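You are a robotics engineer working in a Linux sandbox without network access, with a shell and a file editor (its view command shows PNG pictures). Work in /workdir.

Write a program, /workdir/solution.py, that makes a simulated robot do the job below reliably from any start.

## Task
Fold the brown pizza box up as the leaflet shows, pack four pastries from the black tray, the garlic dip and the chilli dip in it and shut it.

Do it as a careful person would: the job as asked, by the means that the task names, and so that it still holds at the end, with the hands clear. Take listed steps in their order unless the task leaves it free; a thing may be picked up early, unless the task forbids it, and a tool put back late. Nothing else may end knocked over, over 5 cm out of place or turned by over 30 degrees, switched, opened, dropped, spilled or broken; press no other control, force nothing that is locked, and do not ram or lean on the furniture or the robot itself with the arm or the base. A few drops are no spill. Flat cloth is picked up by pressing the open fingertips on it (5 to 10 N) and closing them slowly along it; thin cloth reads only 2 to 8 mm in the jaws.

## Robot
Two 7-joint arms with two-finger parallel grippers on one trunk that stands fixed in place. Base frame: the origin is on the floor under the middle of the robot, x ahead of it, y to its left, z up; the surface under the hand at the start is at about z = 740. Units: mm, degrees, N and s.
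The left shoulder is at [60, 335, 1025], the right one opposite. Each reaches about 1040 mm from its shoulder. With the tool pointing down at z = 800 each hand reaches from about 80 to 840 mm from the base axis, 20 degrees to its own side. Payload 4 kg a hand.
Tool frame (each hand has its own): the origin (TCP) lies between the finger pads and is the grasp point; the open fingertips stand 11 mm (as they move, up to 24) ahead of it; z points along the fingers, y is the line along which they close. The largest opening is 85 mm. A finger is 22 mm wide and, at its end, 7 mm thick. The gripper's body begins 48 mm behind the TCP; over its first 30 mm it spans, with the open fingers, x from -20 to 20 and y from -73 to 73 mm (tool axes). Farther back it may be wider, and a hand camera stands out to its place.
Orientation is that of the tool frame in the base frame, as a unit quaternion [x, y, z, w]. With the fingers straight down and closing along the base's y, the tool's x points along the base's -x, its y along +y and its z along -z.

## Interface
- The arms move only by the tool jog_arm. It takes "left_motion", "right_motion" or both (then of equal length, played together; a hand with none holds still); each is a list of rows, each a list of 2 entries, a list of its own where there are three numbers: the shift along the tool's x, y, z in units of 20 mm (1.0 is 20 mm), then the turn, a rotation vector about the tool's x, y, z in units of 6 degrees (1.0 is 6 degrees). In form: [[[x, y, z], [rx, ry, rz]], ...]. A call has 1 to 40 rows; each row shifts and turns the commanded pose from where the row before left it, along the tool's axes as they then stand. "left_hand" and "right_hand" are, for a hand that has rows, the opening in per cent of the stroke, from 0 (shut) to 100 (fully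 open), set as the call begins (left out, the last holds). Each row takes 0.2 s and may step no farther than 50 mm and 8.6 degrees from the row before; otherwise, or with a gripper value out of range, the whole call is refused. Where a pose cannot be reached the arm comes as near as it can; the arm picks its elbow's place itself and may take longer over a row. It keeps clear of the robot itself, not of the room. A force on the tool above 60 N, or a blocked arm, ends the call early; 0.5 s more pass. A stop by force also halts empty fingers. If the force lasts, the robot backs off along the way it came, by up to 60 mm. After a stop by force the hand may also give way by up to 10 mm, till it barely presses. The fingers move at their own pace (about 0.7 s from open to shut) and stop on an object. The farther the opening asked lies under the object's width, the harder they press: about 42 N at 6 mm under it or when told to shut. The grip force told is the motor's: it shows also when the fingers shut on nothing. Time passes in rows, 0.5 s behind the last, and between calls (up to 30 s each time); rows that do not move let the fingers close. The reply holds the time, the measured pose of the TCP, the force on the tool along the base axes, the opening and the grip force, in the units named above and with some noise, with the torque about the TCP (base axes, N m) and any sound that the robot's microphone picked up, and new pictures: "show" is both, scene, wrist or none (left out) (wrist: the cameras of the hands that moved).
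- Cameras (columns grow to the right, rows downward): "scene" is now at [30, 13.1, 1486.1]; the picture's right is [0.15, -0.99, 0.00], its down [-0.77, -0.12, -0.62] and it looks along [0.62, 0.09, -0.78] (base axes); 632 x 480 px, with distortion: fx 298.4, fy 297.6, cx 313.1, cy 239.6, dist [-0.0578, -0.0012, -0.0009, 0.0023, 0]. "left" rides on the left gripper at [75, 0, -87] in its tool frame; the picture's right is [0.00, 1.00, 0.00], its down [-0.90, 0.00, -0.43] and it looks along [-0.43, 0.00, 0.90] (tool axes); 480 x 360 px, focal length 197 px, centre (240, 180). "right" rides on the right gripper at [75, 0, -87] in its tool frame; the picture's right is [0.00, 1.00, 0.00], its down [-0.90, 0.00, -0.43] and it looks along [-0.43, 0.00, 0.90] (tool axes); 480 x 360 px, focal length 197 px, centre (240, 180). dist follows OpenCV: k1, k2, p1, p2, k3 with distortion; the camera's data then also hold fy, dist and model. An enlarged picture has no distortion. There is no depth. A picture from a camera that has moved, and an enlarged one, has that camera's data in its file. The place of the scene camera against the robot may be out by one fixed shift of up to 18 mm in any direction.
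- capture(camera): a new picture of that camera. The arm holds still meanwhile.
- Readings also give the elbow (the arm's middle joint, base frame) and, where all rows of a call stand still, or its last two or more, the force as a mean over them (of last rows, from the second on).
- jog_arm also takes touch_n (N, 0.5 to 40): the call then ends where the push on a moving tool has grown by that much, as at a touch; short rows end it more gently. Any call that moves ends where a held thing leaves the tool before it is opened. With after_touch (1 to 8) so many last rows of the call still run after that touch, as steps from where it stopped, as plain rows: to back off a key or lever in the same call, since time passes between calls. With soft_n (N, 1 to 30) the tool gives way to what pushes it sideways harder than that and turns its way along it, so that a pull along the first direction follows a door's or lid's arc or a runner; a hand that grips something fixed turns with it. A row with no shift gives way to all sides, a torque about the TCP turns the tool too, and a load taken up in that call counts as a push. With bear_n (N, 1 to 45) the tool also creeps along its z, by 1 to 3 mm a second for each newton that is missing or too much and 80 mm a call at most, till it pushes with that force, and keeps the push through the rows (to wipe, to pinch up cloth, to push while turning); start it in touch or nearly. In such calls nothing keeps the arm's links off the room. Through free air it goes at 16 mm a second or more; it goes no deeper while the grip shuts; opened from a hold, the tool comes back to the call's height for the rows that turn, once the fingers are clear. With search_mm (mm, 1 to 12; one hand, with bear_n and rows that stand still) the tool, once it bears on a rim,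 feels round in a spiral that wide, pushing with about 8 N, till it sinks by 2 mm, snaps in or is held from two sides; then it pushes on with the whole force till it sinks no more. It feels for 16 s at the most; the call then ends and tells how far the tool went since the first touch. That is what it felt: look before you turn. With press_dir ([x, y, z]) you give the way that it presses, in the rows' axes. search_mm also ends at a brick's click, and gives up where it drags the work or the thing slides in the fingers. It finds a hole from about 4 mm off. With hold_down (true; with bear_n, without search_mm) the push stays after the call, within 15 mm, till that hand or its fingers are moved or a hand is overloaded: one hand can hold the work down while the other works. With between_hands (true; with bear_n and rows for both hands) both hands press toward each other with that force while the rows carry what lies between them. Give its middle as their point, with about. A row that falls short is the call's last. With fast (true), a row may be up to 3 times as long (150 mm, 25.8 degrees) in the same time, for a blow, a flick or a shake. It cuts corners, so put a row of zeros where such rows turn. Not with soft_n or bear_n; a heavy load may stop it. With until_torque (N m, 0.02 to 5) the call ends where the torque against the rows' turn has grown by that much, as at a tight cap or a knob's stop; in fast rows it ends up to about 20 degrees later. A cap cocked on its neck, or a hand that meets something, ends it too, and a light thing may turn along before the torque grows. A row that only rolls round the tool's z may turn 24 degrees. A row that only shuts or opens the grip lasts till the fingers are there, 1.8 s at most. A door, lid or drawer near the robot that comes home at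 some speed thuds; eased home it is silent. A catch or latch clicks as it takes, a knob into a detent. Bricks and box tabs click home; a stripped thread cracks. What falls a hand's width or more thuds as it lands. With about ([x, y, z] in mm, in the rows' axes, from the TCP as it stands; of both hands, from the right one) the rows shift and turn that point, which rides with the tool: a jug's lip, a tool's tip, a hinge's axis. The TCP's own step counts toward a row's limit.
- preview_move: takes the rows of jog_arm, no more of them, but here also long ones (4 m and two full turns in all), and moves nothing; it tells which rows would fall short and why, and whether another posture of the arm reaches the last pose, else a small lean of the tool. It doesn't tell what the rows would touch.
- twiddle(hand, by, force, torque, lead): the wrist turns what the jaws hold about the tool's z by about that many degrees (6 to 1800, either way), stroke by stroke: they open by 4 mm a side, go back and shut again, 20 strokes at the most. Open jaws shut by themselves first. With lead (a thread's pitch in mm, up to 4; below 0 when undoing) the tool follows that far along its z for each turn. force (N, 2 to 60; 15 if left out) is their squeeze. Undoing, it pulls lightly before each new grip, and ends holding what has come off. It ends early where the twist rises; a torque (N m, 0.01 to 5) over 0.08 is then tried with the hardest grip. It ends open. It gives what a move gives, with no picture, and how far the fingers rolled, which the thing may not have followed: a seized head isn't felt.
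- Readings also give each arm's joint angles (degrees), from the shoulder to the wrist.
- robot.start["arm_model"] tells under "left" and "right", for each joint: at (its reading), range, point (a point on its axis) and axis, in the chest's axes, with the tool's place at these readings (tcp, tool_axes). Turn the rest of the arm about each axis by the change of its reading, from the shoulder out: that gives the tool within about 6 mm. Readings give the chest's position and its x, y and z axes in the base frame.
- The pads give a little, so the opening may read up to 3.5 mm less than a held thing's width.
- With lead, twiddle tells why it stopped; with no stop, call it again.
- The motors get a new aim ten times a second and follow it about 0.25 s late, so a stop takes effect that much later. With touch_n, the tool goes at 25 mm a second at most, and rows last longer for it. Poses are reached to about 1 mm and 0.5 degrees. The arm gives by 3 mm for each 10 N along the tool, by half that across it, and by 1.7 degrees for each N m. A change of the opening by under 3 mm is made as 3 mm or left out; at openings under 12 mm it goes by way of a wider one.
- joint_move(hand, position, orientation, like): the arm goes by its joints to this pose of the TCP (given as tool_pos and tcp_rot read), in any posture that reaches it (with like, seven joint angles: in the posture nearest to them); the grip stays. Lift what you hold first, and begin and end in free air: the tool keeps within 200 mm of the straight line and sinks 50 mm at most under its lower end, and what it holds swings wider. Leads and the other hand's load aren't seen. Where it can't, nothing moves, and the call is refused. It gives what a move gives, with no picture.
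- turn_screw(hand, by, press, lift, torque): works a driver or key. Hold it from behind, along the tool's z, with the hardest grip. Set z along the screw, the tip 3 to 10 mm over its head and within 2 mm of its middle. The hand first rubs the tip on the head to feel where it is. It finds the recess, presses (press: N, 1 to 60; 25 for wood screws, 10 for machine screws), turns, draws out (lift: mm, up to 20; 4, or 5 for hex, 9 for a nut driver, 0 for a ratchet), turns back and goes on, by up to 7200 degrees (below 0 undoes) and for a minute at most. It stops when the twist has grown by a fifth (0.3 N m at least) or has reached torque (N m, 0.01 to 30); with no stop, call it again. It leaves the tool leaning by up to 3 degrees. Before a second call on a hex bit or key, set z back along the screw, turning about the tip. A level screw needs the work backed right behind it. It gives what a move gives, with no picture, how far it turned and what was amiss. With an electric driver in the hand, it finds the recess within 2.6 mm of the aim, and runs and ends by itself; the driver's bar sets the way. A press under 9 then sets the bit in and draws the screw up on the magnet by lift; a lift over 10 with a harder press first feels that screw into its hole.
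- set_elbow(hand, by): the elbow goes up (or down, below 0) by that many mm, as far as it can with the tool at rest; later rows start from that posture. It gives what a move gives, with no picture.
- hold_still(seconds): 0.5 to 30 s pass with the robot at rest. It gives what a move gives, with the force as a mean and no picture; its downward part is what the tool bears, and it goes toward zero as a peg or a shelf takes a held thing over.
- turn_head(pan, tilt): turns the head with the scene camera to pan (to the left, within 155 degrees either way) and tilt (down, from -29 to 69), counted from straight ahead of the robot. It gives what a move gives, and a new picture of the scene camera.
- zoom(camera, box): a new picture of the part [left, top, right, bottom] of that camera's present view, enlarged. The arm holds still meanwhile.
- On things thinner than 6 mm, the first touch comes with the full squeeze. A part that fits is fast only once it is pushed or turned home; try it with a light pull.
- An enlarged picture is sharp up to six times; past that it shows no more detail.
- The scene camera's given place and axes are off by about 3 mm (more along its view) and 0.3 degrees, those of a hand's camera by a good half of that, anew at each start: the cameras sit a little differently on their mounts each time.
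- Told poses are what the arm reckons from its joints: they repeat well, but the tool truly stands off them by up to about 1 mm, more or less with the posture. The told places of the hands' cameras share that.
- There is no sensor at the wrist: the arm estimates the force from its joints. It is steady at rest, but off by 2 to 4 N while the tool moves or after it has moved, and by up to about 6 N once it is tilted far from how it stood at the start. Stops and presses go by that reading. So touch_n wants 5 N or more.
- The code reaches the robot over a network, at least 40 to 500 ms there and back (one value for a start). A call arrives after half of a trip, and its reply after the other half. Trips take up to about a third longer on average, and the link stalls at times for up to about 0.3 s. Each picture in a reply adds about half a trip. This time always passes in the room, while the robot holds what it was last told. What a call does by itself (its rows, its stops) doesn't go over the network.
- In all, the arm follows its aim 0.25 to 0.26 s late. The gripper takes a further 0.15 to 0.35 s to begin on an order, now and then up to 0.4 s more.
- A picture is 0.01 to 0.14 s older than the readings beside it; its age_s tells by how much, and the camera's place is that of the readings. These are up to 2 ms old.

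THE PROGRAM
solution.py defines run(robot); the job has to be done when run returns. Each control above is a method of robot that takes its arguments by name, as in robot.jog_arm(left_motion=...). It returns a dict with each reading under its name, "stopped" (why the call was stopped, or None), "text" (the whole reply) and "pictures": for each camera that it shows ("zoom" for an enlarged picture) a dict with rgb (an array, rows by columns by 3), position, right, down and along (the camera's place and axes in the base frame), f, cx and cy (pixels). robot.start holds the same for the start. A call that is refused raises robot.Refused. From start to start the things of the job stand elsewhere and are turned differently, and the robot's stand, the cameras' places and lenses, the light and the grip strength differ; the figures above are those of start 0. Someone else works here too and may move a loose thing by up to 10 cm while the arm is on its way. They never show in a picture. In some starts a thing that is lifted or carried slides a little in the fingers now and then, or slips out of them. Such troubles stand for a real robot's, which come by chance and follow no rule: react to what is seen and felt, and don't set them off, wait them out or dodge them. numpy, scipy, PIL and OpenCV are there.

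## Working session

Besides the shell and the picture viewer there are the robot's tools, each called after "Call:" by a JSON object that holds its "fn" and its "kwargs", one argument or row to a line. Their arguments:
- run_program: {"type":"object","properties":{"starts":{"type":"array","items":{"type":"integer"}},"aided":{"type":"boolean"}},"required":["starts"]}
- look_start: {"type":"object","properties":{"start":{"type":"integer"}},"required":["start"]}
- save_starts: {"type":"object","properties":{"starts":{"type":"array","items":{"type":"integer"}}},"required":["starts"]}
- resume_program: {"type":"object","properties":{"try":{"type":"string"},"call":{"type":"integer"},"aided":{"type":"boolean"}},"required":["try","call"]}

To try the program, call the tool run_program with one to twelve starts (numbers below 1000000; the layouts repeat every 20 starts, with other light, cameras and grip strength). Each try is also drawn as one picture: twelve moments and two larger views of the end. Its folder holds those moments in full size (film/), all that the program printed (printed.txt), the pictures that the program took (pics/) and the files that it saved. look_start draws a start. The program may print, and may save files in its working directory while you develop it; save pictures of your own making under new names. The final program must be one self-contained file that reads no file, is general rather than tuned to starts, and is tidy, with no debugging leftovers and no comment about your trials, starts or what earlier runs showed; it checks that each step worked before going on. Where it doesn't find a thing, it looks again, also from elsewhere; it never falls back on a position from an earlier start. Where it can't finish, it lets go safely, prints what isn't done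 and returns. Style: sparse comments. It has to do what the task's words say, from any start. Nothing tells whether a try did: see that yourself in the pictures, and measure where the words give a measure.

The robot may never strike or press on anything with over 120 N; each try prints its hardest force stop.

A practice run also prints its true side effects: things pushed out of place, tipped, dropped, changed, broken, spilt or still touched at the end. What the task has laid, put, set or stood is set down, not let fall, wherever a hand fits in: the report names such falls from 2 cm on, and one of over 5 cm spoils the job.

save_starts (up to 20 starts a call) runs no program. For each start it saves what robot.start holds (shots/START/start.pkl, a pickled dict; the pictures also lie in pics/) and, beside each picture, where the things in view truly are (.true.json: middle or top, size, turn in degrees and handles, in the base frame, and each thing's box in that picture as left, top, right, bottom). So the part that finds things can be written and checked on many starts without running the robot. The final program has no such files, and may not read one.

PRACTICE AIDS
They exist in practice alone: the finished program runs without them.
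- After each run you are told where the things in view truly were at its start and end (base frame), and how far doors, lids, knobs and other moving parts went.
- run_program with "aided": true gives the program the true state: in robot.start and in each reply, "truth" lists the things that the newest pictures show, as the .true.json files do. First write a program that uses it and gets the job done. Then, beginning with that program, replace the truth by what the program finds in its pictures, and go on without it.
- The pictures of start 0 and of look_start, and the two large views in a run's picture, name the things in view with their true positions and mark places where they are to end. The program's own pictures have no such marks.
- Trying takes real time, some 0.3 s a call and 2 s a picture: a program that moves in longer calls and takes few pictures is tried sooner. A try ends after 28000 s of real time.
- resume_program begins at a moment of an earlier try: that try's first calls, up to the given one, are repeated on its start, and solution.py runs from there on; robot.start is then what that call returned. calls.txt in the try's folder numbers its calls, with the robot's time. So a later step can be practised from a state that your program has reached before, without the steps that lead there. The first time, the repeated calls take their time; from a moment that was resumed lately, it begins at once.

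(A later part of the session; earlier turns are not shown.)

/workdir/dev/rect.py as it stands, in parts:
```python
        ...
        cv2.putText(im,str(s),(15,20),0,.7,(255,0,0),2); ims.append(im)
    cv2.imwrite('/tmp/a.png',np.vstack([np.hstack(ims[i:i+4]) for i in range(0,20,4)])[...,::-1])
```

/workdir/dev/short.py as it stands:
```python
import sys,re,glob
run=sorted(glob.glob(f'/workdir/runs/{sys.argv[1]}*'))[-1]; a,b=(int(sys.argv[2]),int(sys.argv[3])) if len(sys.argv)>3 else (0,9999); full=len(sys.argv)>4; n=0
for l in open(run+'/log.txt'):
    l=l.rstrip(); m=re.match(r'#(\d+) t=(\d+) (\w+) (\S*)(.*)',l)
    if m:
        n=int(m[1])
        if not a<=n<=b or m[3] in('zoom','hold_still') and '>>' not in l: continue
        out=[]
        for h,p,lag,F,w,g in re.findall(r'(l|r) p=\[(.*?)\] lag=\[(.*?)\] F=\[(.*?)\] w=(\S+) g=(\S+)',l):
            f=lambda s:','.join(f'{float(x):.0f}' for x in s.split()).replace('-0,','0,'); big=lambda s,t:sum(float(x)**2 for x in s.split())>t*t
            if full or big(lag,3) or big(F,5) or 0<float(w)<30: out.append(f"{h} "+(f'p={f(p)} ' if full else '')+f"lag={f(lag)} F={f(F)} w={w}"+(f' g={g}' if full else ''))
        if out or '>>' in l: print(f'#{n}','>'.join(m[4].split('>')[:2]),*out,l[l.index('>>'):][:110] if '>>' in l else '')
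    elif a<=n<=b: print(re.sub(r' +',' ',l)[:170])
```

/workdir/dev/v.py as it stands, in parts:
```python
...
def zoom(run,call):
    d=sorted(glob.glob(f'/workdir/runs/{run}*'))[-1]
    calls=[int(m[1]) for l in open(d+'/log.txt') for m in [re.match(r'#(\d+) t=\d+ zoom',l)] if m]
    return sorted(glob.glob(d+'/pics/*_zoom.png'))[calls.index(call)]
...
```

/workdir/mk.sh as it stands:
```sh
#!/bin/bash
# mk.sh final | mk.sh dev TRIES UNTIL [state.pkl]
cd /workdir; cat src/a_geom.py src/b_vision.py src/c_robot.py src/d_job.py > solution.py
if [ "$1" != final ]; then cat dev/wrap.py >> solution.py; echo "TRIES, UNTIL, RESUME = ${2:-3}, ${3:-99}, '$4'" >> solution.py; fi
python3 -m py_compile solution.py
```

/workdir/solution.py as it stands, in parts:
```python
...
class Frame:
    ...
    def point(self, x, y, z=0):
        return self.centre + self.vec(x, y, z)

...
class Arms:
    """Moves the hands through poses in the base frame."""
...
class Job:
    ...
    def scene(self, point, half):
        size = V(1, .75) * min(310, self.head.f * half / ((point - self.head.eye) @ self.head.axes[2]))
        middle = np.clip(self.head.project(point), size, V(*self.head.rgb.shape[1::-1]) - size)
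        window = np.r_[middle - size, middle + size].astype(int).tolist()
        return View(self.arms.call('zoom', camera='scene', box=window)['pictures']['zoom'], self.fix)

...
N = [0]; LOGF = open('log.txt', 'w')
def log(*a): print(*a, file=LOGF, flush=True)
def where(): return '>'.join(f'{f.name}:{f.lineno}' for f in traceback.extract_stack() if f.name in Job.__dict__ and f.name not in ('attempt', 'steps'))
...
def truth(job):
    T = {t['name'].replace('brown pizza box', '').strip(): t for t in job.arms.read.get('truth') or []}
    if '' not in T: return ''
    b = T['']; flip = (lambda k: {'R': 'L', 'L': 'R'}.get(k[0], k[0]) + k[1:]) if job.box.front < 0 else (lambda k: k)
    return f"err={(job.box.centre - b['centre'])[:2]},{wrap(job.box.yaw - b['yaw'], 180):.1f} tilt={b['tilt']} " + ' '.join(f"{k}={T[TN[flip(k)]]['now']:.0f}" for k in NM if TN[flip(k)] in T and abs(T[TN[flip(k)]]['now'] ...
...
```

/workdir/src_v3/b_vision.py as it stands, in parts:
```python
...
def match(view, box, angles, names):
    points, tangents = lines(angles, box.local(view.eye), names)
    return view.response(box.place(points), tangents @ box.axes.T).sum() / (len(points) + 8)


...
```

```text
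truly, parts that move: brown pizza box inner wall turns from 90 (shut) to 0 (open) degrees: -0 at the start, -0 to 93.3 on the way, 93.3 at the end; brown pizza box wall top turns from 90 (shut) to 0 (open) degrees: -0 at the start, -0.2 to 98.2 on the way, 76.5 at the end; brown pizza box lid turns from 90 (shut) to 0 (open) degrees: 0 at the start, -0.7 to 0 on the way, -0.6 at the end; brown pizza box front wall turns from 90 (shut) to 0 (open) degrees: -0 at the start, -1.9 to 90.3 on the way, 88.9 at the end; brown pizza box back wall turns from 90 (shut) to 0 (open) degrees: -0 at the start, -0 to 15.2 on the way, 0.8 at the end; brown pizza box left front ear turns from 90 (shut) to 0 (open) degrees: -0 at the start, -64.2 to 123.5 on the way, 89.5 at the end; brown pizza box left lid wing turns from 90 (shut) to 0 (open) degrees: 0 at the start, 0 to 0.1 on the way, 0.1 at the end; brown pizza box right lid wing turns from 90 (shut) to 0 (open) degrees: 0 at the start, 0 to 1.4 on the way, 1.4 at the end
TROUBLE #120 a pose was out of reach ['front_wall:1143', 'unhold:909', 'move:677']
TROUBLE #128 the box was not found ['front_wall:1118', 'pinch:913', 'hover:896']
TROUBLE #136 the box was not found ['front_wall:1118', 'pinch:913', 'hover:896']
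TROUBLE #144 the box was not found ['front_wall:1118', 'pinch:913', 'hover:896']
FAILED fold the front wall the box was not found

start 216: the program ran to its end; ended at 855 s after 344 calls; force stops 0; side effects: none; picture: runs/059_start216/film.png
truly, at the start (base frame, mm): brown pizza box middle [566.0, 49.0, 741.0], turned 146.0 degrees; pastry middle [598.0, 335.0, 755.0], turned -103.0 degrees; brown pizza box inside top [565.0, 48.0, 743.0], turned 146.0 degrees; pastry middle [664.0, 319.0, 755.0], turned -100.0 degrees; pastry middle [532.0, 351.0, 755.0], turned -106.0 degrees; pastry middle [466.0, 368.0, 755.0], turned -109.0 degrees; garlic dip middle [638.0, -383.0, 756.0], turned 58.0 degrees; chilli dip middle [714.0, -431.0, 756.0], turned 58.0 degrees; black tray middle [565.0, 343.0, 745.0], turned -104.0 degrees; brown pizza box left lid wing middle [543.0, -192.0, 741.0], turned to 0.0 degrees (shut 90.0, open 0.0); brown pizza box lid middle [448.0, -124.0, 741.0], turned to -0.0 degrees (shut 90.0, open 0.0); brown pizza box left back ear middle [611.0, -111.0, 741.0], turned to 0.0 degrees (shut 90.0, open 0.0); brown pizza box back wall middle [506.0, -40.0, 741.0], turned to -0.0 degrees (shut 90.0, open 0.0); brown pizza box right front ear middle [522.0, 209.0, 741.0], turned to -0.0 degrees (shut 90.0, open 0.0); brown pizza box lid flap middle [393.0, -204.0, 741.0], turned to 0.0 degrees (shut 90.0, open 0.0); brown pizza box right lid wing middle [350.0, -61.0, 741.0], turned to 0.0 degrees (shut 90.0, open 0.0)
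truly, at the end (base frame, mm): brown pizza box middle [560.0, 46.0, 741.0], turned -179.0 degrees; pastry middle [509.0, 13.0, 754.0], turned 180.0 degrees; brown pizza box inside top [560.0, 44.0, 743.0], turned -179.0 degrees; pastry middle [509.0, 73.0, 754.0], turned -90.0 degrees; pastry middle [560.0, 73.0, 754.0], turned -90.0 degrees; pastry middle [612.0, 73.0, 754.0], turned -90.0 degrees; brown pizza box wall top middle [559.0, 125.0, 793.0], turned to 87.9 degrees (shut 90.0, open 0.0); black tray middle [565.0, 343.0, 745.0], turned -104.0 degrees; brown pizza box front wall middle [559.0, 128.0, 767.0], turned to 89.4 degrees (shut 90.0, open 0.0); brown pizza box inner wall middle [559.0, 121.0, 768.0], turned to 91.3 degrees (shut 90.0, open 0.0); brown pizza box lid flap middle [559.0, 117.0, 765.0], turned to 86.8 degrees (shut 90.0, open 0.0); white tray middle [676.0, -407.0, 745.0], turned 58.0 degrees; brown pizza box lid middle [560.0, 41.0, 789.0], turned to 93.2 degrees (shut 90.0, open 0.0); brown pizza box left lid wing middle [655.0, 44.0, 770.0], turned to 97.2 degrees (shut 90.0, open 0.0); brown pizza box left side middle [662.0, 47.0, 767.0], turned to 89.5 degrees (shut 90.0, open 0.0); brown pizza box right lid wing middle [465.0, 42.0, 770.0], turned to 96.1 degrees (shut 90.0, open 0.0)
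truly, parts that move: brown pizza box left lid wing turns from 90 (shut) to 0 (open) degrees: 0 at the start, -0.5 to 163.8 on the way, 97.2 at the end; brown pizza box lid turns from 90 (shut) to 0 (open) degrees: -0 at the start, -1.2 to 93.2 on the way, 93.2 at the end; brown pizza box left back ear turns from 90 (shut) to 0 (open) degrees: 0 at the start, -38.9 to 146.4 on the way, 89.6 at the end; brown pizza box back wall turns from 90 (shut) to 0 (open) degrees: -0 at the start, -0 to 90.5 on the way, 89.3 at the end; brown pizza box right front ear turns from 90 (shut) to 0 (open) degrees: -0 at the start, -64.4 to 123.3 on the way, 89.6 at the end; brown pizza box lid flap turns from 90 (shut) to 0 (open) degrees: 0 at the start, -0.1 to 118.8 on the way, 86.8 at the end; brown pizza box right lid wing turns from 90 (shut) to 0 (open) degrees: 0 at the start, 0 to 161.7 on the way, 96.1 at the end; brown pizza box left side turns from 90 (shut) to 0 (open) degrees: 0 at the start, 0 to 149.2 on the way, 89.5 at the end
DONE 854.1

start 217: the program ran to its end; ended at 798 s after 345 calls; force stops 0; side effects: none; picture: runs/059_start217/film.png
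truly, at the start (base frame, mm): brown pizza box middle [500.0, -62.0, 741.0], turned 155.0 degrees; pastry middle [539.0, 266.0, 755.0], turned -81.0 degrees; brown pizza box inside top [499.0, -63.0, 743.0], turned 155.0 degrees; pastry middle [738.0, 314.0, 755.0], turned -72.0 degrees; pastry middle [672.0, 298.0, 755.0], turned -75.0 degrees; pastry middle [606.0, 282.0, 755.0], turned -78.0 degrees; garlic dip middle [602.0, -491.0, 756.0], turned 109.0 degrees; chilli dip middle [687.0, -462.0, 756.0], turned 109.0 degrees; brown pizza box back wall middle [455.0, -159.0, 741.0], turned to -0.0 degrees (shut 90.0, open 0.0); brown pizza box left back ear middle [571.0, -212.0, 741.0], turned to 0.0 degrees (shut 90.0, open 0.0); brown pizza box left lid wing middle [517.0, -304.0, 741.0], turned to 0.0 degrees (shut 90.0, open 0.0); brown pizza box lid middle [413.0, -252.0, 741.0], turned to -0.0 degrees (shut 90.0, open 0.0); brown pizza box left side middle [616.0, -115.0, 741.0], turned to 0.0 degrees (shut 90.0, open 0.0); brown pizza box right back ear middle [340.0, -106.0, 741.0], turned to 0.0 degrees (shut 90.0, open 0.0); brown pizza box right lid wing middle [305.0, -206.0, 741.0], turned to 0.0 degrees (shut 90.0, open 0.0); brown pizza box lid flap middle [372.0, -341.0, 741.0], turned to 0.0 degrees (shut 90.0, open 0.0)
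truly, at the end (base frame, mm): brown pizza box middle [505.0, -56.0, 741.0], turned 180.0 degrees; pastry middle [448.0, -86.0, 754.0], turned 0.0 degrees; brown pizza box inside top [505.0, -58.0, 743.0], turned 180.0 degrees; pastry middle [452.0, -30.0, 754.0], turned -91.0 degrees; pastry middle [503.0, -28.0, 754.0], turned -90.0 degrees; pastry middle [555.0, -30.0, 754.0], turned -90.0 degrees; brown pizza box wall top middle [505.0, 22.0, 793.0], turned to 87.0 degrees (shut 90.0, open 0.0); brown pizza box front wall middle [505.0, 26.0, 767.0], turned to 89.4 degrees (shut 90.0, open 0.0); brown pizza box inner wall middle [505.0, 19.0, 768.0], turned to 92.2 degrees (shut 90.0, open 0.0); brown pizza box lid flap middle [505.0, 14.0, 765.0], turned to 85.1 degrees (shut 90.0, open 0.0); white tray middle [645.0, -477.0, 745.0], turned 109.0 degrees; black tray middle [639.0, 290.0, 745.0], turned -76.0 degrees; brown pizza box lid middle [505.0, -63.0, 789.0], turned to 94.6 degrees (shut 90.0, open 0.0); brown pizza box right side middle [404.0, -56.0, 767.0], turned to 90.3 degrees (shut 90.0, open 0.0); brown pizza box right lid wing middle [411.0, -61.0, 770.0], turned to 96.9 degrees (shut 90.0, open 0.0); brown pizza box left side middle [607.0, -56.0, 767.0], turned to 90.2 degrees (shut 90.0, open 0.0)
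truly, parts that move: brown pizza box back wall turns from 90 (shut) to 0 (open) degrees: -0 at the start, -0 to 91 on the way, 87.7 at the end; brown pizza box left back ear turns from 90 (shut) to 0 (open) degrees: 0 at the start, -63.8 to 149.8 on the way, 89.5 at the end; brown pizza box left lid wing turns from 90 (shut) to 0 (open) degrees: 0 at the start, 0 to 163.4 on the way, 96.6 at the end; brown pizza box lid turns from 90 (shut) to 0 (open) degrees: -0 at the start, -1.2 to 94.6 on the way, 94.6 at the end; brown pizza box left side turns from 90 (shut) to 0 (open) degrees: 0 at the start, 0 to 156.3 on the way, 90.2 at the end; brown pizza box right back ear turns from 90 (shut) to 0 (open) degrees: 0 at the start, -64.2 to 148.5 on the way, 89.5 at the end; brown pizza box right lid wing turns from 90 (shut) to 0 (open) degrees: 0 at the start, 0 to 164.1 on the way, 96.9 at the end; brown pizza box lid flap turns from 90 (shut) to 0 (open) degrees: 0 at the start, 0 to 107.3 on the way, 85.1 at the end
DONE 797.7

start 218: the program ran to its end; ended at 768 s after 340 calls; force stops 0; side effects: none; picture: runs/059_start218/film.png
truly, at the start (base frame, mm): brown pizza box middle [454.0, -78.0, 741.0], turned -5.0 degrees; pastry middle [417.0, 380.0, 755.0], turned 108.0 degrees; brown pizza box inside top [454.0, -76.0, 743.0], turned -5.0 degrees; pastry middle [615.0, 429.0, 755.0], turned 99.0 degrees; pastry middle [549.0, 413.0, 755.0], turned 102.0 degrees; pastry middle [483.0, 396.0, 755.0], turned 105.0 degrees; garlic dip middle [447.0, -390.0, 756.0], turned 115.0 degrees; chilli dip middle [529.0, -352.0, 756.0], turned 115.0 degrees; brown pizza box lid flap middle [482.0, 228.0, 741.0], turned to 0.0 degrees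 (shut 90.0, open 0.0); brown pizza box lid middle [473.0, 131.0, 741.0], turned to 0.0 degrees (shut 90.0, open 0.0); black tray middle [516.0, 405.0, 745.0], turned 104.0 degrees; brown pizza box left lid wing middle [357.0, 145.0, 741.0], turned to 0.0 degrees (shut 90.0, open 0.0); brown pizza box right lid wing middle [590.0, 123.0, 741.0], turned to 0.0 degrees (shut 90.0, open 0.0); brown pizza box front wall middle [444.0, -185.0, 741.0], turned to -0.0 degrees (shut 90.0, open 0.0); brown pizza box wall top middle [441.0, -213.0, 741.0], turned to -0.0 degrees (shut 90.0, open 0.0); brown pizza box inner wall middle [439.0, -242.0, 741.0], turned to -0.0 degrees (shut 90.0, open 0.0)
truly, at the end (base frame, mm): brown pizza box middle [484.0, -69.0, 741.0], turned 0.0 degrees; pastry middle [432.0, -38.0, 754.0], turned -180.0 degrees; brown pizza box inside top [484.0, -67.0, 743.0], turned 0.0 degrees; pastry middle [433.0, -99.0, 754.0], turned 90.0 degrees; pastry middle [482.0, -99.0, 754.0], turned 90.0 degrees; pastry middle [534.0, -99.0, 754.0], turned 89.0 degrees; brown pizza box wall top middle [484.0, -147.0, 793.0], turned to 87.0 degrees (shut 90.0, open 0.0); black tray middle [516.0, 405.0, 745.0], turned 104.0 degrees; white tray middle [488.0, -371.0, 745.0], turned 115.0 degrees; brown pizza box front wall middle [484.0, -151.0, 767.0], turned to 89.4 degrees (shut 90.0, open 0.0); brown pizza box inner wall middle [484.0, -144.0, 768.0], turned to 92.2 degrees (shut 90.0, open 0.0); brown pizza box lid flap middle [484.0, -139.0, 769.0], turned to 86.3 degrees (shut 90.0, open 0.0); brown pizza box lid middle [484.0, -62.0, 791.0], turned to 93.4 degrees (shut 90.0, open 0.0); brown pizza box right lid wing middle [579.0, -65.0, 771.0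], turned to 96.2 degrees (shut 90.0, open 0.0); brown pizza box left lid wing middle [389.0, -65.0, 772.0], turned to 97.8 degrees (shut 90.0, open 0.0); brown pizza box right side middle [585.0, -69.0, 767.0], turned to 90.0 degrees (shut 90.0, open 0.0)
truly, parts that move: brown pizza box lid flap turns from 90 (shut) to 0 (open) degrees: 0 at the start, 0 to 119.9 on the way, 86.3 at the end; brown pizza box lid turns from 90 (shut) to 0 (open) degrees: 0 at the start, -1.1 to 93.4 on the way, 93.4 at the end; brown pizza box left lid wing turns from 90 (shut) to 0 (open) degrees: 0 at the start, -0.3 to 165.1 on the way, 97.8 at the end; brown pizza box right lid wing turns from 90 (shut) to 0 (open) degrees: 0 at the start, 0 to 162.2 on the way, 96.2 at the end; brown pizza box front wall turns from 90 (shut) to 0 (open) degrees: -0 at the start, -1.9 to 90.5 on the way, 89.4 at the end; brown pizza box wall top turns from 90 (shut) to 0 (open) degrees: -0 at the start, -0.2 to 97.8 on the way, 87 at the end; brown pizza box inner wall turns from 90 (shut) to 0 (open) degrees: -0 at the start, -0 to 104.7 on the way, 92.2 at the end; brown pizza box left front ear turns from 90 (shut) to 0 (open) degrees: -0 at the start, -64.2 to 125.9 on the way, 89.6 at the end
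DONE 767.6

start 219: the program ran to its end; ended at 850 s after 354 calls; force stops 0; side effects: none; picture: runs/059_start219/film.png
truly, at the start (base frame, mm): brown pizza box middle [547.0, 7.0, 741.0], turned 164.0 degrees; pastry middle [432.0, 323.0, 755.0], turned -110.0 degrees; brown pizza box inside top [546.0, 5.0, 743.0], turned 164.0 degrees; pastry middle [497.0, 305.0, 755.0], turned -107.0 degrees; pastry middle [628.0, 269.0, 755.0], turned -101.0 degrees; pastry middle [563.0, 287.0, 755.0], turned -104.0 degrees; garlic dip middle [486.0, -518.0, 756.0], turned -164.0 degrees; chilli dip middle [461.0, -432.0, 756.0], turned -164.0 degrees; brown pizza box back wall middle [517.0, -96.0, 741.0], turned to -0.0 degrees (shut 90.0, open 0.0); brown pizza box lid middle [488.0, -194.0, 741.0], turned to 0.0 degrees (shut 90.0, open 0.0); brown pizza box left back ear middle [638.0, -131.0, 741.0], turned to 0.0 degrees (shut 90.0, open 0.0); brown pizza box left lid wing middle [599.0, -230.0, 741.0], turned to 0.0 degrees (shut 90.0, open 0.0); brown pizza box right lid wing middle [375.0, -164.0, 741.0], turned to 0.0 degrees (shut 90.0, open 0.0); brown pizza box right back ear middle [395.0, -60.0, 741.0], turned to 0.0 degrees (shut 90.0, open 0.0); brown pizza box lid flap middle [460.0, -288.0, 741.0], turned to 0.0 degrees (shut 90.0, open 0.0); brown pizza box left side middle [669.0, -29.0, 741.0], turned to 0.0 degrees (shut 90.0, open 0.0)
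truly, at the end (base frame, mm): brown pizza box middle [506.0, 1.0, 741.0], turned 180.0 degrees; pastry middle [449.0, -30.0, 754.0], turned 179.0 degrees; brown pizza box inside top [506.0, -1.0, 743.0], turned 180.0 degrees; pastry middle [455.0, 29.0, 754.0], turned -90.0 degrees; pastry middle [503.0, 29.0, 754.0], turned -90.0 degrees; pastry middle [556.0, 28.0, 754.0], turned -91.0 degrees; brown pizza box wall top middle [506.0, 79.0, 793.0], turned to 86.0 degrees (shut 90.0, open 0.0); white tray middle [473.0, -477.0, 745.0], turned -164.0 degrees; black tray middle [530.0, 296.0, 745.0], turned -105.0 degrees; brown pizza box front wall middle [506.0, 83.0, 767.0], turned to 89.4 degrees (shut 90.0, open 0.0); brown pizza box inner wall middle [506.0, 75.0, 768.0], turned to 93.2 degrees (shut 90.0, open 0.0); brown pizza box lid flap middle [506.0, 71.0, 765.0], turned to 86.7 degrees (shut 90.0, open 0.0); brown pizza box lid middle [506.0, -5.0, 789.0], turned to 93.3 degrees (shut 90.0, open 0.0); brown pizza box left lid wing middle [601.0, -3.0, 770.0], turned to 98.1 degrees (shut 90.0, open 0.0); brown pizza box right lid wing middle [412.0, -3.0, 770.0], turned to 97.9 degrees (shut 90.0, open 0.0); brown pizza box left side middle [608.0, 1.0, 767.0], turned to 89.5 degrees (shut 90.0, open 0.0)
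truly, parts that move: brown pizza box back wall turns from 90 (shut) to 0 (open) degrees: -0 at the start, -0 to 90.7 on the way, 89.1 at the end; brown pizza box lid turns from 90 (shut) to 0 (open) degrees: 0 at the start, -1.3 to 93.3 on the way, 93.3 at the end; brown pizza box left back ear turns from 90 (shut) to 0 (open) degrees: 0 at the start, -68 to 148.8 on the way, 89.5 at the end; brown pizza box left lid wing turns from 90 (shut) to 0 (open) degrees: 0 at the start, -0.5 to 165.2 on the way, 98.1 at the end; brown pizza box right lid wing turns from 90 (shut) to 0 (open) degrees: 0 at the start, 0 to 165.9 on the way, 97.9 at the end; brown pizza box right back ear turns from 90 (shut) to 0 (open) degrees: 0 at the start, -61.9 to 148.9 on the way, 89.6 at the end; brown pizza box lid flap turns from 90 (shut) to 0 (open) degrees: 0 at the start, 0 to 118.5 on the way, 86.7 at the end; brown pizza box left side turns from 90 (shut) to 0 (open) degrees: 0 at the start, 0 to 157.6 on the way, 89.5 at the end
TROUBLE #271 nothing is between the fingers ['pack:1527', 'take:1477', 'grip_lightly:1400']
DONE 849.4
```

```bash
cd /workdir; sed -n '/    def front_wall/,/    def back_wall/p' src/d_job.py; for s in 210 213 215; do echo "--- $s"; grep "=== [45]" runs/059_start$s/log.txt; done; python3 dev/short.py 059_start215 100 122 full | cut -c1-250
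```

```text
    def front_wall(self):
        """Raises the front wall and rolls its rim and inner wall over the ears."""
        arms, (front, back) = self.arms, self.hands

        def chain():
            return Leaf(self.box, (-40, 81.5), (0, 1), 107)

        def wall(box):
            return box.pose((-102, 10, 24), -90, (0, -12))

        def jaws(y, z, lean=0):
            return self.box.pose((0, y, z), 0, (0, lean), (0, 22.5, tips(38)))
        arms.go({front: [shift(chain().finger(16, -90, (0, 48), 22), self.box.vec(0, 25, 100))],
                 back: [shift(wall(self.box), 90 * Z)]}, widths={front: 0, back: 55})
        self.pinch(back, wall, 55, 1, 8)
        under = chain().finger(16, -90, (0, 48), 22)
        arms.move(back, shift(wall(self.box), self.box.vec(7, 0, 60)), step=12)
        arms.move(front, shift(under, self.box.vec(0, 22, 100)), shift(under, self.box.vec(0, 22, 12)))
        arms.move(front, shift(under, self.box.vec(0, 4, 7)), under, step=8)
        arms.move(back, shift(wall(self.box), self.box.vec(2, 0, 12)), step=8)
        arms.release(back, 45)
        arms.rise(back, 70)
        held = self.hold(back, self.box, (0, -30), -90, (0, -13), 26)
        self.locate(['front'])
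        arms.move(front, *[arms.pressing(front, chain().finger(angle, np.interp(angle, (30, 80), (-90, 0)),
                                                               (0, np.interp(angle, (15, 88), (48, 12)))), 3 * chain().inward(angle))
                           for angle in np.linspace(18, 88, 10)], step=12)
        arms.move(front, jaws(108, 95, 8))
        arms.grip(front, 38)
        arms.move(front, jaws(88, 95, 8), step=8)
        roll = [arms.pressing(front, jaws(y, z, lean), self.box.vec(0, fy, fz))
                for y, z, lean, fy, fz in ((70, 93, 6, -5, -2), (54, 83, 3, -4, -4), (45, 68, 0, -1, -6), (43, 54, 0, 0, -8),
                                           (43, 38, 0, 3, -7), (43, 14, 0, 5, -4), (43, 8, 0, 5, -2))]
        arms.move(front, *roll, step=5)
        for _ in range(3):
            # A finger that has curled in on the wall shows as a wider opening.
            if arms.width(front) > 40.5:
                arms.move(front, jaws(43, 45), step=8)
                arms.move(front, *roll[-3:], step=5)
        self.unhold(back, held)
        arms.clicks = 0
        for _ in range(5):
            arms.grip(front, 0, 6)
            width = arms.width(front)
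            if width < 14:
                break
            arms.grip(front, width + 4)
        arms.grip(front, 45)
        arms.rise(front, 80, step=25)
        if not 5 < width < 14:
            raise Trouble('the inner wall does not close')
        self.angles.update({'front': 90, 'rim': 88, 'inner': 92, 'far side': 90, 'near side': 90,
                            'far front ear': 90, 'near front ear': 90})

    def lock_front(self):
        """Presses the rim until the inner wall's tabs click into the floor."""
        arms, (front, back) = self.arms, self.hands
        arms.go({front: [self.box.pose((-50, 90, 100), 0)], back: [self.box.pose((0, -240, 130), 0, (0, -4))]}, widths={front: 0})
        self.locate(['rim'])
        for x in (-50, 50):
            tool = self.box.pose((x, 78, 53), 0)
            arms.move(front, shift(tool, 25 * Z), shift(tool, 5 * Z))
            arms.move(front, arms.pressing(front, tool, -22 * Z), step=3)
            arms.move(front, shift(tool, 25 * Z), step=10)
        arms.rise(front, 30)
        if not arms.clicks and not self.last_try:
            raise Trouble('the tabs have not clicked')

    def take_front(self):
        """Pinches the front wall of the standing or tipped box. Gives the grip's pose for any tip about the back crease."""
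        arms, hand = self.arms, self.hands[0]

        def jaws(box, lean, tip=0):
            turn = box.axes @ rot(X, tip) @ box.axes.T
            point = box.point(0, -81.5) + turn @ box.vec(0, 159.5, 16)
            R = turn @ orient(box.yaw, *box.vec(lean, 0)[:2])
            return posed(point - tips(0) * R[:, 2], R, box.yaw)
        lean = easiest(hand, LEANS, lambda lean: [jaws(self.box, lean), drawn_back(jaws(self.box, lean, 42), 70)])
        self.pinch(hand, lambda box: jaws(box, lean, self.angle('floor')), 40, 5, 14, ['back'] * (not self.angle('floor')))
        goal = self.work_place(LID_ROOM)
        if not self.angle('floor') and norm(goal.centre - self.box.centre) + 3 * abs(self.box.yaw) > 18:
            arms.move(hand, shift(jaws(self.box, lean), Z), shift(jaws(goal, lean), Z), jaws(goal, lean), step=12, turn=3)
            self.box = goal
            self.locate(['back'])
            return functools.partial(jaws, goal, lean)
        return functools.partial(jaws, self.box, lean)

    def tip(self, jaws, angle):
        """Turns the pinched box about its back crease, and lets go."""
        arms, hand = self.arms, self.hands[0]
        arms.move(hand, *map(jaws, np.linspace(self.angle('floor'), angle, 8)[1:]), step=9)
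        self.angles['floor'] = angle
        arms.release(hand, 40)
        arms.move(hand, drawn_back(arms.aim[hand], 80), step=25)
        self.aside()
        self.measure_lid()

    def back_wall(self):
--- 210
=== 4 fold the front wall from call 96
--- 213
=== 4 fold the front wall from call 101
--- 215
=== 4 fold the front wall from call 96
#100 front_wall:1118>pinch:915 r p=404,-14,788,-91,0,-12 lag=0,0,-1 F=1,0,1 w=54.9 g=0.0 
#101 front_wall:1118>pinch:916 r p=404,-14,788,-91,0,-12 lag=0,0,-1 F=2,1,0 w=2.8 g=37.0 
#102 front_wall:1120 r p=411,-14,848,-91,0,-12 lag=0,0,-0 F=0,2,-0 w=2.8 g=36.8 
#103 front_wall:1121 l p=468,201,780,-91,1,48 lag=1,1,0 F=1,0,-2 w=0.0 g=30.5 
#104 front_wall:1122 l p=468,179,768,-91,1,48 lag=1,0,0 F=0,1,0 w=0.0 g=30.8 
#105 front_wall:1123 r p=406,-14,800,-91,0,-12 lag=1,1,0 F=0,1,2 w=2.8 g=36.7 
#106 front_wall:1124 r p=406,-14,800,-91,0,-12 lag=0,1,-0 F=0,1,1 w=44.8 g=0.0 
#107 front_wall:1125 r p=406,-14,870,-91,0,-12 lag=0,0,-0 F=1,1,-1 w=44.8 g=0.1 
#108 front_wall:1126>hold:903 r p=505,-52,843,-91,0,-13 lag=1,1,0 F=1,1,0 w=84.7 g=0.0 
#109 front_wall:1126>hold:904 r p=505,-52,761,-91,0,-13 lag=0,1,0 F=0,1,0 w=84.7 g=0.1 
#110 front_wall:1126>hold:905 r p=500,-55,737,-91,0,-13 lag=5,3,18 F=1,0,30 w=85.8 g=3.6 
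 LOC [510.5 -22.2],-0.8 moved=6 score=0.37 err=[1.5 0.8],0.2 tilt=0 Rs=87 Ls=84 Rbe=84 Lbe=86 fw=11 wt=5 iw=4
#112 front_wall:1128 l p=472,74,858,-1,0,12 lag=1,1,-0 F=1,1,-0 w=0.0 g=30.8 
#113 front_wall:1131 l p=512,111,854,-1,0,8 lag=2,2,0 F=0,2,1 w=0.0 g=30.5 
#114 front_wall:1132 l p=514,113,855,-1,0,8 lag=0,-1,-1 F=1,1,-1 w=37.4 g=0.1 
#115 front_wall:1133 l p=512,91,854,-1,0,8 lag=0,-1,-1 F=2,3,-1 w=37.4 g=0.0 
#116 front_wall:1137 l p=512,47,769,-1,0,0 lag=-1,-4,10 F=-2,4,16 w=41.6 g=8.8 
#117 front_wall:1141 l p=511,43,808,-1,0,0 lag=-2,0,-11 F=1,4,1 w=37.1 g=0.2 >> stopped in row 4 (left hand): the held thing left the tool; the commanded pose is now the measured one
#118 front_wall:1141 l p=511,43,808,-1,0,0 lag=0,0,-2 F=3,4,-1 w=37.4 g=1.8 
#119 front_wall:1142 l p=512,47,769,-1,0,0 lag=0,-1,-2 F=1,-1,-0 w=37.1 g=1.1 
#120 front_wall:1143>unhold:909 r p=505,-52,853,-91,0,-13 lag=4,2,18 F=0,1,0 w=84.7 g=0.0 
TROUBLE a pose was out of reach ['front_wall:1143', 'unhold:909', 'move:677', 'go:670']
 EST Rs=82 Ls=85 Rfe=70 Lfe=70 Rbe=86 Lbe=86 clicks 0 edge 350.0
#121  r p=508,-60,915,-91,-1,-13 lag=0,1,-0 F=0,2,-0 w=84.7 g=0.1 
#122  r p=508,-60,915,-91,-1,-13 lag=0,1,-1 F=0,1,-0 w=84.7 g=0.1 
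```

```bash
cd /workdir && grep "^#120 " runs/059_start215/log.txt | cut -c1-400; echo --- 213; python3 dev/short.py 059_start213 116 134 full | cut -c1-250;  grep "^#132 " runs/059_start213/log.txt | cut -c1-400; echo --- 210; python3 dev/short.py 059_start210 96 132 full | cut -c1-250
```

```text
#120 t=296 jog_arm front_wall:1143>unhold:909 r p=[505.4 -52.3 852.9 -90.7  -0.2 -13. ] lag=[ 3.6  2.2 18.2] F=[0.5 0.8 0. ] w=84.7 g=0.0 
--- 213
 LOC [484.2 -51.6],-0.7 moved=5 score=0.43 err=[1.2 2.4],0.3 tilt=0 Rs=87 Ls=85 Rbe=86 Lbe=86 fw=10 wt=5 iw=4
#117 front_wall:1128 l p=445,45,858,-1,0,12 lag=0,0,-0 F=-1,2,-0 w=0.0 g=11.6 
#118 front_wall:1131 l p=486,82,854,-1,0,8 lag=0,1,-1 F=-2,1,0 w=0.0 g=11.2 
#119 front_wall:1132 l p=486,82,854,-1,0,8 lag=0,1,-0 F=-1,3,1 w=37.6 g=0.0 
#120 front_wall:1133 l p=486,62,854,-1,0,8 lag=0,1,-0 F=1,3,0 w=37.6 g=0.1 
#121 front_wall:1137 l p=485,18,769,-1,0,0 lag=-1,-2,0 F=0,-2,4 w=39.6 g=1.8 
#122 front_wall:1143>unhold:909 r p=481,-82,853,-90,0,-13 lag=0,0,1 F=0,-1,1 w=84.8 g=0.2 
#123 front_wall:1146 l p=485,18,769,-1,0,0 lag=0,1,-1 F=-1,2,1 w=48.1 g=16.6 
#124 front_wall:1150 l p=485,18,769,-1,0,0 lag=0,1,-1 F=0,0,1 w=56.9 g=7.2 
#125 front_wall:1146 l p=485,18,769,-1,0,0 lag=0,1,-1 F=0,0,1 w=56.3 g=10.0 
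#126 front_wall:1150 l p=485,18,769,-1,0,0 lag=0,1,-1 F=0,0,1 w=59.9 g=0.1 
#127 front_wall:1146 l p=485,18,769,-1,0,0 lag=0,1,2 F=-2,2,5 w=41.2 g=10.9 
#128 front_wall:1150 l p=485,18,769,-1,0,0 lag=0,0,3 F=0,0,3 w=45.2 g=0.1 
#129 front_wall:1146 l p=485,18,769,-1,0,0 lag=1,1,8 F=-2,3,10 w=25.9 g=20.9 
#130 front_wall:1150 l p=485,18,769,-1,0,0 lag=1,1,8 F=-2,2,1 w=29.5 g=0.1 
#131 front_wall:1146 l p=485,18,769,-1,0,0 lag=2,0,13 F=-4,2,9 w=20.3 g=21.0 
#132 front_wall:1150 l p=485,18,769,-1,0,0 lag=2,-1,14 F=0,1,1 w=24.8 g=0.1 
TROUBLE a pose was out of reach ['front_wall:1150', 'grip:683', 'move:677', 'go:670']
 EST Rs=83 Ls=85 Rfe=68 Lfe=68 Rbe=88 Lbe=86 clicks 0 edge 298.0
#133  r p=481,-92,897,-90,0,-13 lag=0,1,0 F=0,-1,1 w=84.8 g=0.1 
#134  r p=481,-92,900,-90,0,-13 lag=-1,1,0 F=0,-1,1 w=84.8 g=0.2 
#132 t=302 jog_arm front_wall:1150 l p=[485.2  17.9 768.8  -0.7   0.    0. ] lag=[ 1.9 -0.6 13.5] F=[0.  0.8 1.4] w=24.8 g=0.1 
--- 210
 LOC [483.5 49.6],0.8 moved=1 score=0.43 err=[0.5 2.6],-0.2 tilt=0 Lfe=70
 EST Rs=84 Ls=81 Rfe=70 Lfe=70 Rbe=84 Lbe=84 clicks 0 edge 298.0
=== 4 fold the front wall from call 96
#97 front_wall:1116 l p=440,273,868,-89,-1,48 lag=0,1,2 F=1,1,-1 w=0.0 g=25.0 r p=381,53,878,-89,0,-12 lag=0,0,1 F=0,0,-1 w=54.9 g=0.1 
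#98 front_wall:1118>pinch:913 r p=382,38,856,-89,0,-12 lag=0,0,2 F=-1,0,-0 w=54.9 g=0.0 
 LOC [483.2 49.1],1.0 moved=1 score=0.66 err=[0.2 2.1],-0.0 tilt=0 Rs=84 Rfe=70 Rbe=87
#100 front_wall:1118>pinch:915 r p=381,52,788,-89,0,-12 lag=1,1,1 F=0,-1,-1 w=54.9 g=0.0 
#101 front_wall:1118>pinch:916 r p=381,52,788,-89,0,-12 lag=1,1,1 F=-1,0,0 w=2.8 g=28.2 
#102 front_wall:1120 r p=388,52,848,-89,0,-12 lag=1,1,2 F=0,-1,-1 w=2.8 g=27.6 
#103 front_wall:1121 l p=440,269,780,-89,-1,48 lag=-1,0,1 F=0,0,0 w=0.0 g=24.5 
#104 front_wall:1122 l p=440,247,768,-89,-1,48 lag=0,0,1 F=-1,1,-0 w=0.0 g=24.5 
#105 front_wall:1123 r p=383,52,800,-89,0,-12 lag=1,1,2 F=0,-1,-0 w=2.8 g=27.6 
#106 front_wall:1124 r p=383,52,800,-89,0,-12 lag=1,0,2 F=0,-1,-0 w=44.8 g=0.0 
#107 front_wall:1125 r p=383,52,870,-89,0,-12 lag=1,0,1 F=-1,0,-1 w=44.8 g=0.0 
#108 front_wall:1126>hold:903 r p=484,17,843,-89,0,-13 lag=0,1,2 F=0,0,0 w=84.7 g=0.1 
#109 front_wall:1126>hold:904 r p=484,17,761,-89,0,-13 lag=2,2,3 F=1,0,-1 w=84.7 g=0.1 
#110 front_wall:1126>hold:905 r p=479,14,736,-89,0,-13 lag=5,4,20 F=-2,1,26 w=85.8 g=2.5 
 LOC [487.8 47.4],0.9 moved=5 score=0.40 err=[0.8 2.4],-0.1 tilt=0 Rs=87 Ls=82 Rbe=87 Lbe=86 fw=10 wt=5 iw=4
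#112 front_wall:1128 l p=446,143,858,1,0,12 lag=-1,1,1 F=1,3,-2 w=0.0 g=24.7 
#113 front_wall:1131 l p=486,181,854,1,0,8 lag=0,1,1 F=0,1,1 w=0.0 g=25.0 
#114 front_wall:1132 l p=486,181,854,1,0,8 lag=0,1,2 F=0,2,2 w=38.1 g=0.0 
#115 front_wall:1133 l p=486,161,854,1,0,8 lag=-1,-1,2 F=-1,4,6 w=39.9 g=0.5 
#116 front_wall:1137 l p=486,116,769,1,0,0 lag=0,6,17 F=-9,15,39 w=74.5 g=13.3 
#117 front_wall:1141 l p=487,113,808,1,0,0 lag=0,0,1 F=0,3,4 w=61.2 g=11.2 
#118 front_wall:1142 l p=486,116,769,1,0,0 lag=0,7,17 F=-9,14,40 w=74.5 g=12.8 
#119 front_wall:1141 l p=487,113,808,1,0,0 lag=0,0,-0 F=1,3,3 w=62.3 g=11.5 
#120 front_wall:1142 l p=486,116,769,1,0,0 lag=0,8,17 F=-9,18,40 w=74.5 g=13.1 
#121 front_wall:1141 l p=487,113,808,1,0,0 lag=0,0,-1 F=0,3,1 w=63.3 g=11.8 
#122 front_wall:1142 l p=486,116,769,1,0,0 lag=0,8,16 F=-9,17,39 w=74.5 g=13.3 
#123 front_wall:1143>unhold:909 r p=484,17,853,-89,0,-13 lag=1,0,-19 F=-1,0,0 w=84.7 g=0.0 >> stopped in row 6 (left hand): the held thing left the tool; the commanded pose is now the measured one
#124 front_wall:1143>unhold:909 r p=484,17,853,-89,0,-13 lag=1,0,-1 F=0,0,-0 w=84.7 g=0.1 
#125 front_wall:1146 l p=486,116,769,1,0,0 lag=-1,-1,1 F=0,2,3 w=35.3 g=8.3 
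#126 front_wall:1150 l p=486,116,769,1,0,0 lag=-1,-1,1 F=-1,0,-0 w=38.8 g=0.1 
#127 front_wall:1146 l p=486,116,769,1,0,0 lag=0,-1,1 F=0,-1,2 w=2.8 g=27.7 
#128 front_wall:1151 l p=486,116,769,1,0,0 lag=-1,-1,1 F=0,0,-1 w=44.8 g=0.2 
#129 front_wall:1152 l p=486,116,849,1,0,0 lag=-1,-2,-1 F=0,0,-2 w=44.8 g=0.2 
TROUBLE the inner wall does not close ['front_wall:1154']
 EST Rs=84 Ls=81 Rfe=70 Lfe=70 Rbe=84 Lbe=84 clicks 0 edge 298.0
#130  r p=484,7,897,-89,0,-13 lag=0,0,-0 F=0,0,-1 w=84.7 g=0.0 
#131  r p=484,7,900,-89,0,-13 lag=0,0,-1 F=0,0,-3 w=84.7 g=0.0 
#132  l p=486,116,894,1,0,0 lag=-1,-1,-1 F=0,0,-2 w=44.8 g=0.0 
```

```bash
cd /workdir && cat > dev/trace.py <<'E'

# TRACE = (step name, first call): one call a waypoint, with a picture and the true angles after each
_move = Arms.move
JOB = []
_init = Job.__init__
def init(self, robot): _init(self, robot); JOB.append(self)
Job.__init__ = init
def move(self, hand, *way, **kw):
    if TRACE[0] not in where() or N[0] < TRACE[1] or len(way) > 1 and all(w is way[0] for w in way): return _move(self, hand, *way, **kw)
    job = JOB[0]
    for w in way:
        _move(self, hand, w, **kw)
        job.scene(job.box.point(*TRACE[2]), TRACE[3]); log('   TRUE', truth(job))
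Arms.move = move
E
./mk.sh dev 1 5 /workdir/runs/059_start210/state4.pkl && cat dev/trace.py >> solution.py && echo "TRACE = ('front_wall', 111, (0, 80, 40), 170)" >> solution.py; python3 - <<'E'
import glob,cv2,numpy as np
fs=[f for r in(210,213) for f in sorted(glob.glob(f'/workdir/runs/059_start{r}/pics/*zoom.png'))]
print([f.split('/')[-1][:3] for f in fs])
E
```

```text
['006', '007', '009', '012', '013', '016', '017', '019', '027', '036', '045', '049', '054', '073', '086', '089', '106', '123', '127', '140', '169', '170', '172', '185', '203', '216', '233', '246', '006', '007', '009', '012', '013', '016', '017', '019', '027', '029', '037', '046', '054', '057', '063', '080', '092', '095', '112', '128', '132', '145', '170', '171', '179', '180', '188', '189']
```

Call:
{"fn": "resume_program", "kwargs": {
  "try": "059_start210",
  "call": 96,
  "aided": true
}}

```text
start 210: the program ran to its end; ended at 340 s after 99 calls; force stops 0; side effects: pz right was pushed out of place; picture: runs/060_start210/film.png
truly, at the start (base frame, mm): brown pizza box middle [476.0, 64.0, 741.0], turned -176.0 degrees; pastry middle [526.0, 404.0, 755.0], turned -58.0 degrees; brown pizza box inside top [476.0, 62.0, 743.0], turned -176.0 degrees; pastry middle [584.0, 440.0, 755.0], turned -55.0 degrees; pastry middle [468.0, 369.0, 755.0], turned -61.0 degrees; pastry middle [410.0, 333.0, 755.0], turned -64.0 degrees; garlic dip middle [479.0, -394.0, 756.0], turned 71.0 degrees; chilli dip middle [564.0, -424.0, 756.0], turned 71.0 degrees; brown pizza box inner wall middle [464.0, 228.0, 741.0], turned to -0.0 degrees (shut 90.0, open 0.0); brown pizza box lid middle [492.0, -145.0, 741.0], turned to 0.0 degrees (shut 90.0, open 0.0); black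 tray middle [497.0, 386.0, 745.0], turned -59.0 degrees; brown pizza box right lid wing middle [376.0, -157.0, 741.0], turned to 0.0 degrees (shut 90.0, open 0.0); brown pizza box wall top middle [466.0, 199.0, 741.0], turned to -0.0 degrees (shut 90.0, open 0.0); brown pizza box back wall middle [484.0, -43.0, 741.0], turned to -0.0 degrees (shut 90.0, open 0.0); brown pizza box front wall middle [468.0, 171.0, 741.0], turned to -0.0 degrees (shut 90.0, open 0.0); brown pizza box right back ear middle [358.0, -53.0, 741.0], turned to 0.0 degrees (shut 90.0, open 0.0)
truly, at the end (base frame, mm): brown pizza box middle [491.0, -100.0, 741.0], turned -179.0 degrees; pastry middle [526.0, 404.0, 755.0], turned -58.0 degrees; brown pizza box inside top [491.0, -102.0, 743.0], turned -179.0 degrees; pastry middle [584.0, 440.0, 755.0], turned -55.0 degrees; pastry middle [468.0, 369.0, 755.0], turned -61.0 degrees; pastry middle [410.0, 333.0, 755.0], turned -64.0 degrees; garlic dip middle [486.0, -477.0, 756.0], turned 90.0 degrees; chilli dip middle [577.0, -479.0, 756.0], turned 91.0 degrees; brown pizza box inner wall middle [487.0, 56.0, 770.0], turned to 31.1 degrees (shut 90.0, open 0.0); brown pizza box wall top middle [487.0, 34.0, 753.0], turned to -1.5 degrees (shut 90.0, open 0.0); brown pizza box right front ear middle [409.0, -14.0, 772.0], turned to 69.7 degrees (shut 90.0, open 0.0); brown pizza box front wall middle [488.0, 6.0, 747.0], turned to 12.1 degrees (shut 90.0, open 0.0); brown pizza box left front ear middle [569.0, -10.0, 773.0], turned to 69.5 degrees (shut 90.0, open 0.0); brown pizza box right side middle [384.0, -103.0, 767.0], turned to 77.9 degrees (shut 90.0, open 0.0); brown pizza box left side middle [598.0, -98.0, 767.0], turned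 to 77.1 degrees (shut 90.0, open 0.0); brown pizza box right back ear middle [413.0, -183.0, 772.0], turned to 85.7 degrees (shut 90.0, open 0.0)
truly, parts that move: brown pizza box inner wall turns from 90 (shut) to 0 (open) degrees: -0 at the start, -0 to 104 on the way, 31.1 at the end; brown pizza box lid turns from 90 (shut) to 0 (open) degrees: 0 at the start, -0.6 to 0 on the way, -0.5 at the end; brown pizza box right lid wing turns from 90 (shut) to 0 (open) degrees: 0 at the start, 0 to 1.4 on the way, 1.4 at the end; brown pizza box wall top turns from 90 (shut) to 0 (open) degrees: -0 at the start, -4.6 to 14.6 on the way, -1.5 at the end; brown pizza box back wall turns from 90 (shut) to 0 (open) degrees: -0 at the start, -0 to 15.5 on the way, 1 at the end; brown pizza box front wall turns from 90 (shut) to 0 (open) degrees: -0 at the start, -1.9 to 91.5 on the way, 12.1 at the end; brown pizza box right back ear turns from 90 (shut) to 0 (open) degrees: 0 at the start, -63.9 to 151.3 on the way, 85.7 at the end; brown pizza box lid flap turns from 90 (shut) to 0 (open) degrees: 0 at the start, 0 to 0 on the way, 0 at the end
TROUBLE #191 the inner wall does not close ['front_wall:1154']
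FAILED fold the front wall the inner wall does not close
```

```bash
cd /workdir && cat > dev/tr.py <<'E'
import sys,re,glob,cv2,numpy as np
# tr.py RUN a b [picks]: trace lines, and a montage of the pictures after these calls
run=sorted(glob.glob(f'/workdir/runs/{sys.argv[1]}*'))[-1]; a,b=int(sys.argv[2]),int(sys.argv[3]); n=0; zs=[]; last=''
for l in open(run+'/log.txt'):
    m=re.match(r'#(\d+) t=\d+ (\w+) (\S*)(.*)',l)
    if m:
        n=int(m[1])
        if m[2]=='zoom': zs.append(n)
        else:
            f=lambda s:','.join(f'{float(x):.0f}' for x in s.split()).replace('-0,','0,')
            last=f'#{n} '+m[3].split('>')[0].split(':')[-1]+' '+' '.join(f'{h} {f(p)} lag={f(g)} F={f(F)} w={w}' for h,p,g,F,w in re.findall(r'(l|r) p=\[(.*?)\] lag=\[(.*?)\] F=\[(.*?)\] w=(\S+)',m[4]))
    elif 'TRUE' in l and a<=n<=b: print(last,'|',re.sub(r' +',' ',l.replace('TRUE','').replace('tilt=0','')).strip())
ps=sorted(glob.glob(run+'/pics/*zoom.png'),key=lambda f:int(f.split('/')[-1].split('_')[0]))[-len(zs):]; zs=zs[-len(ps):]
if len(sys.argv)>4:
    ims=[]
    for k in sys.argv[4].split(','):
        im=cv2.resize(cv2.imread(ps[zs.index(int(k)+1)]),(400,300)); cv2.putText(im,k,(5,20),0,.7,(0,0,255),2); ims.append(im)
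    while len(ims)%3: ims.append(ims[0]*0)
    cv2.imwrite('/tmp/a.png',np.vstack([np.hstack(ims[i:i+3]) for i in range(0,len(ims),3)]))
E
python3 dev/tr.py 060 111 150 122,128,130,132,134,136,138,140,142
```

```text
#112 1128 l 445,246,773,-89,-1,46 lag=-1,0,1 F=-1,1,-3 w=0.0 | err=[1.2 2.6],-0.0 Rs=87 Ls=82 Rbe=87 Lbe=86 fw=12 wt=7 iw=6
#114 1128 l 445,241,788,-89,-1,43 lag=0,1,1 F=1,3,-2 w=0.0 | err=[1.2 2.6],-0.0 Rs=86 Ls=82 Rbe=87 Lbe=86 fw=18 wt=8 iw=7
#116 1128 l 445,234,801,-83,-1,39 lag=-1,0,1 F=-2,2,-3 w=0.0 | err=[1.2 2.6],-0.0 Rs=84 Rfe=72 Rbe=87 Lbe=86 fw=25 wt=9 iw=8
#118 1128 l 445,226,813,-69,-1,35 lag=0,1,1 F=-1,2,-2 w=0.0 | err=[1.2 2.6],-0.0 Rs=82 Rfe=73 Rbe=87 Lbe=86 fw=32 wt=9 iw=8
#120 1128 l 445,216,824,-55,0,31 lag=-1,0,1 F=-1,2,-2 w=0.0 | err=[1.2 2.6],-0.0 Rs=80 Rfe=75 Rbe=87 Lbe=86 fw=41 wt=9 iw=8
#122 1128 l 445,204,834,-41,0,27 lag=0,0,1 F=-1,4,-3 w=0.0 | err=[1.2 2.6],-0.0 Rs=78 Rfe=77 Rbe=87 Lbe=86 fw=50 wt=8 iw=7
#124 1128 l 446,189,843,-27,0,24 lag=0,0,2 F=1,4,-0 w=0.0 | err=[1.2 2.6],-0.0 Rs=78 Rfe=81 Rbe=87 Lbe=86 fw=59 wt=8 iw=7
#126 1128 l 446,174,850,-13,0,20 lag=0,1,1 F=-2,2,-2 w=0.0 | err=[1.2 2.6],-0.0 Rs=78 Rfe=83 Rbe=87 Lbe=86 fw=67 wt=7 iw=6
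#128 1128 l 446,158,855,1,0,16 lag=-1,0,1 F=0,3,-0 w=0.0 | err=[1.2 2.6],-0.0 Rs=78 Rfe=86 Rbe=87 Lbe=86 fw=76 wt=7 iw=6
#130 1128 l 446,144,858,1,0,12 lag=0,0,1 F=0,2,-1 w=0.0 | err=[1.2 2.6],-0.0 Rs=78 Rfe=88 Rbe=87 Lbe=86 fw=84 wt=7 iw=6
#132 1131 l 486,182,854,1,0,8 lag=-1,1,1 F=-2,0,-0 w=0.0 | err=[1.2 2.6],-0.0 Rs=78 Ls=77 Rbe=87 Lbe=86 fw=62 wt=4 iw=3
#135 1133 l 486,162,854,1,0,8 lag=0,-1,1 F=-4,3,6 w=39.9 | err=[1.2 2.6],-0.0 Rs=78 Ls=77 Rbe=87 Lbe=86 fw=72 wt=10 iw=9
#137 1137 l 486,140,852,1,0,6 lag=0,0,0 F=-1,2,3 w=41.3 | err=[1.2 2.6],-0.0 Rs=78 Lfe=87 Rbe=87 Lbe=86 fw=81 wt=8 iw=8
#139 1137 l 486,124,843,1,0,3 lag=1,-1,1 F=-1,2,3 w=42.7 | err=[1.2 2.6],-0.0 Rfe=89 Lfe=88 Rbe=87 Lbe=86 fw=86 wt=8 iw=8
#141 1137 l 486,116,827,1,0,0 lag=1,-2,1 F=-1,1,6 w=44.4 | err=[1.2 2.6],-0.0 Rfe=89 Lfe=89 Rbe=87 Lbe=86 fw=89 wt=8 iw=8
#143 1137 l 486,115,812,1,0,0 lag=1,-1,9 F=-4,3,22 w=45.1 | err=[1.2 2.6],-0.0 Rfe=96 Lfe=95 Rbe=87 Lbe=86 fw=92 wt=8 iw=4
#145 1137 l 486,117,796,1,0,0 lag=1,-3,10 F=-3,0,20 w=64.0 | err=[1.2 2.6],-0.0 Rfe=87 Lfe=87 Rbe=87 Lbe=86 fw=81 wt=15 iw=32
#147 1137 l 487,118,774,1,0,0 lag=1,3,14 F=-7,10,32 w=74.5 | err=[1.2 2.6],-0.0 Rfe=84 Lfe=83 Rbe=87 Lbe=86 fw=68 wt=14 iw=64
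#149 1137 l 487,118,769,1,0,0 lag=1,7,17 F=-12,14,40 w=74.5 | err=[1.2 2.6],-0.0 Rfe=82 Lfe=82 Rbe=87 Lbe=86 fw=64 wt=14 iw=69Traceback (most recent call last):
  File "/workdir/dev/tr.py", line 17, in <module>
    im=cv2.resize(cv2.imread(ps[zs.index(int(k)+1)]),(400,300)); cv2.putText(im,k,(5,20),0,.7,(0,0,255),2); ims.append(im)
                                ~~~~~~~~^^^^^^^^^^
ValueError: 135 is not in list
```

```bash
cd /workdir && python3 dev/tr.py 060 0 0 128,130,132,135,137,141
```

```text
(no output)
```

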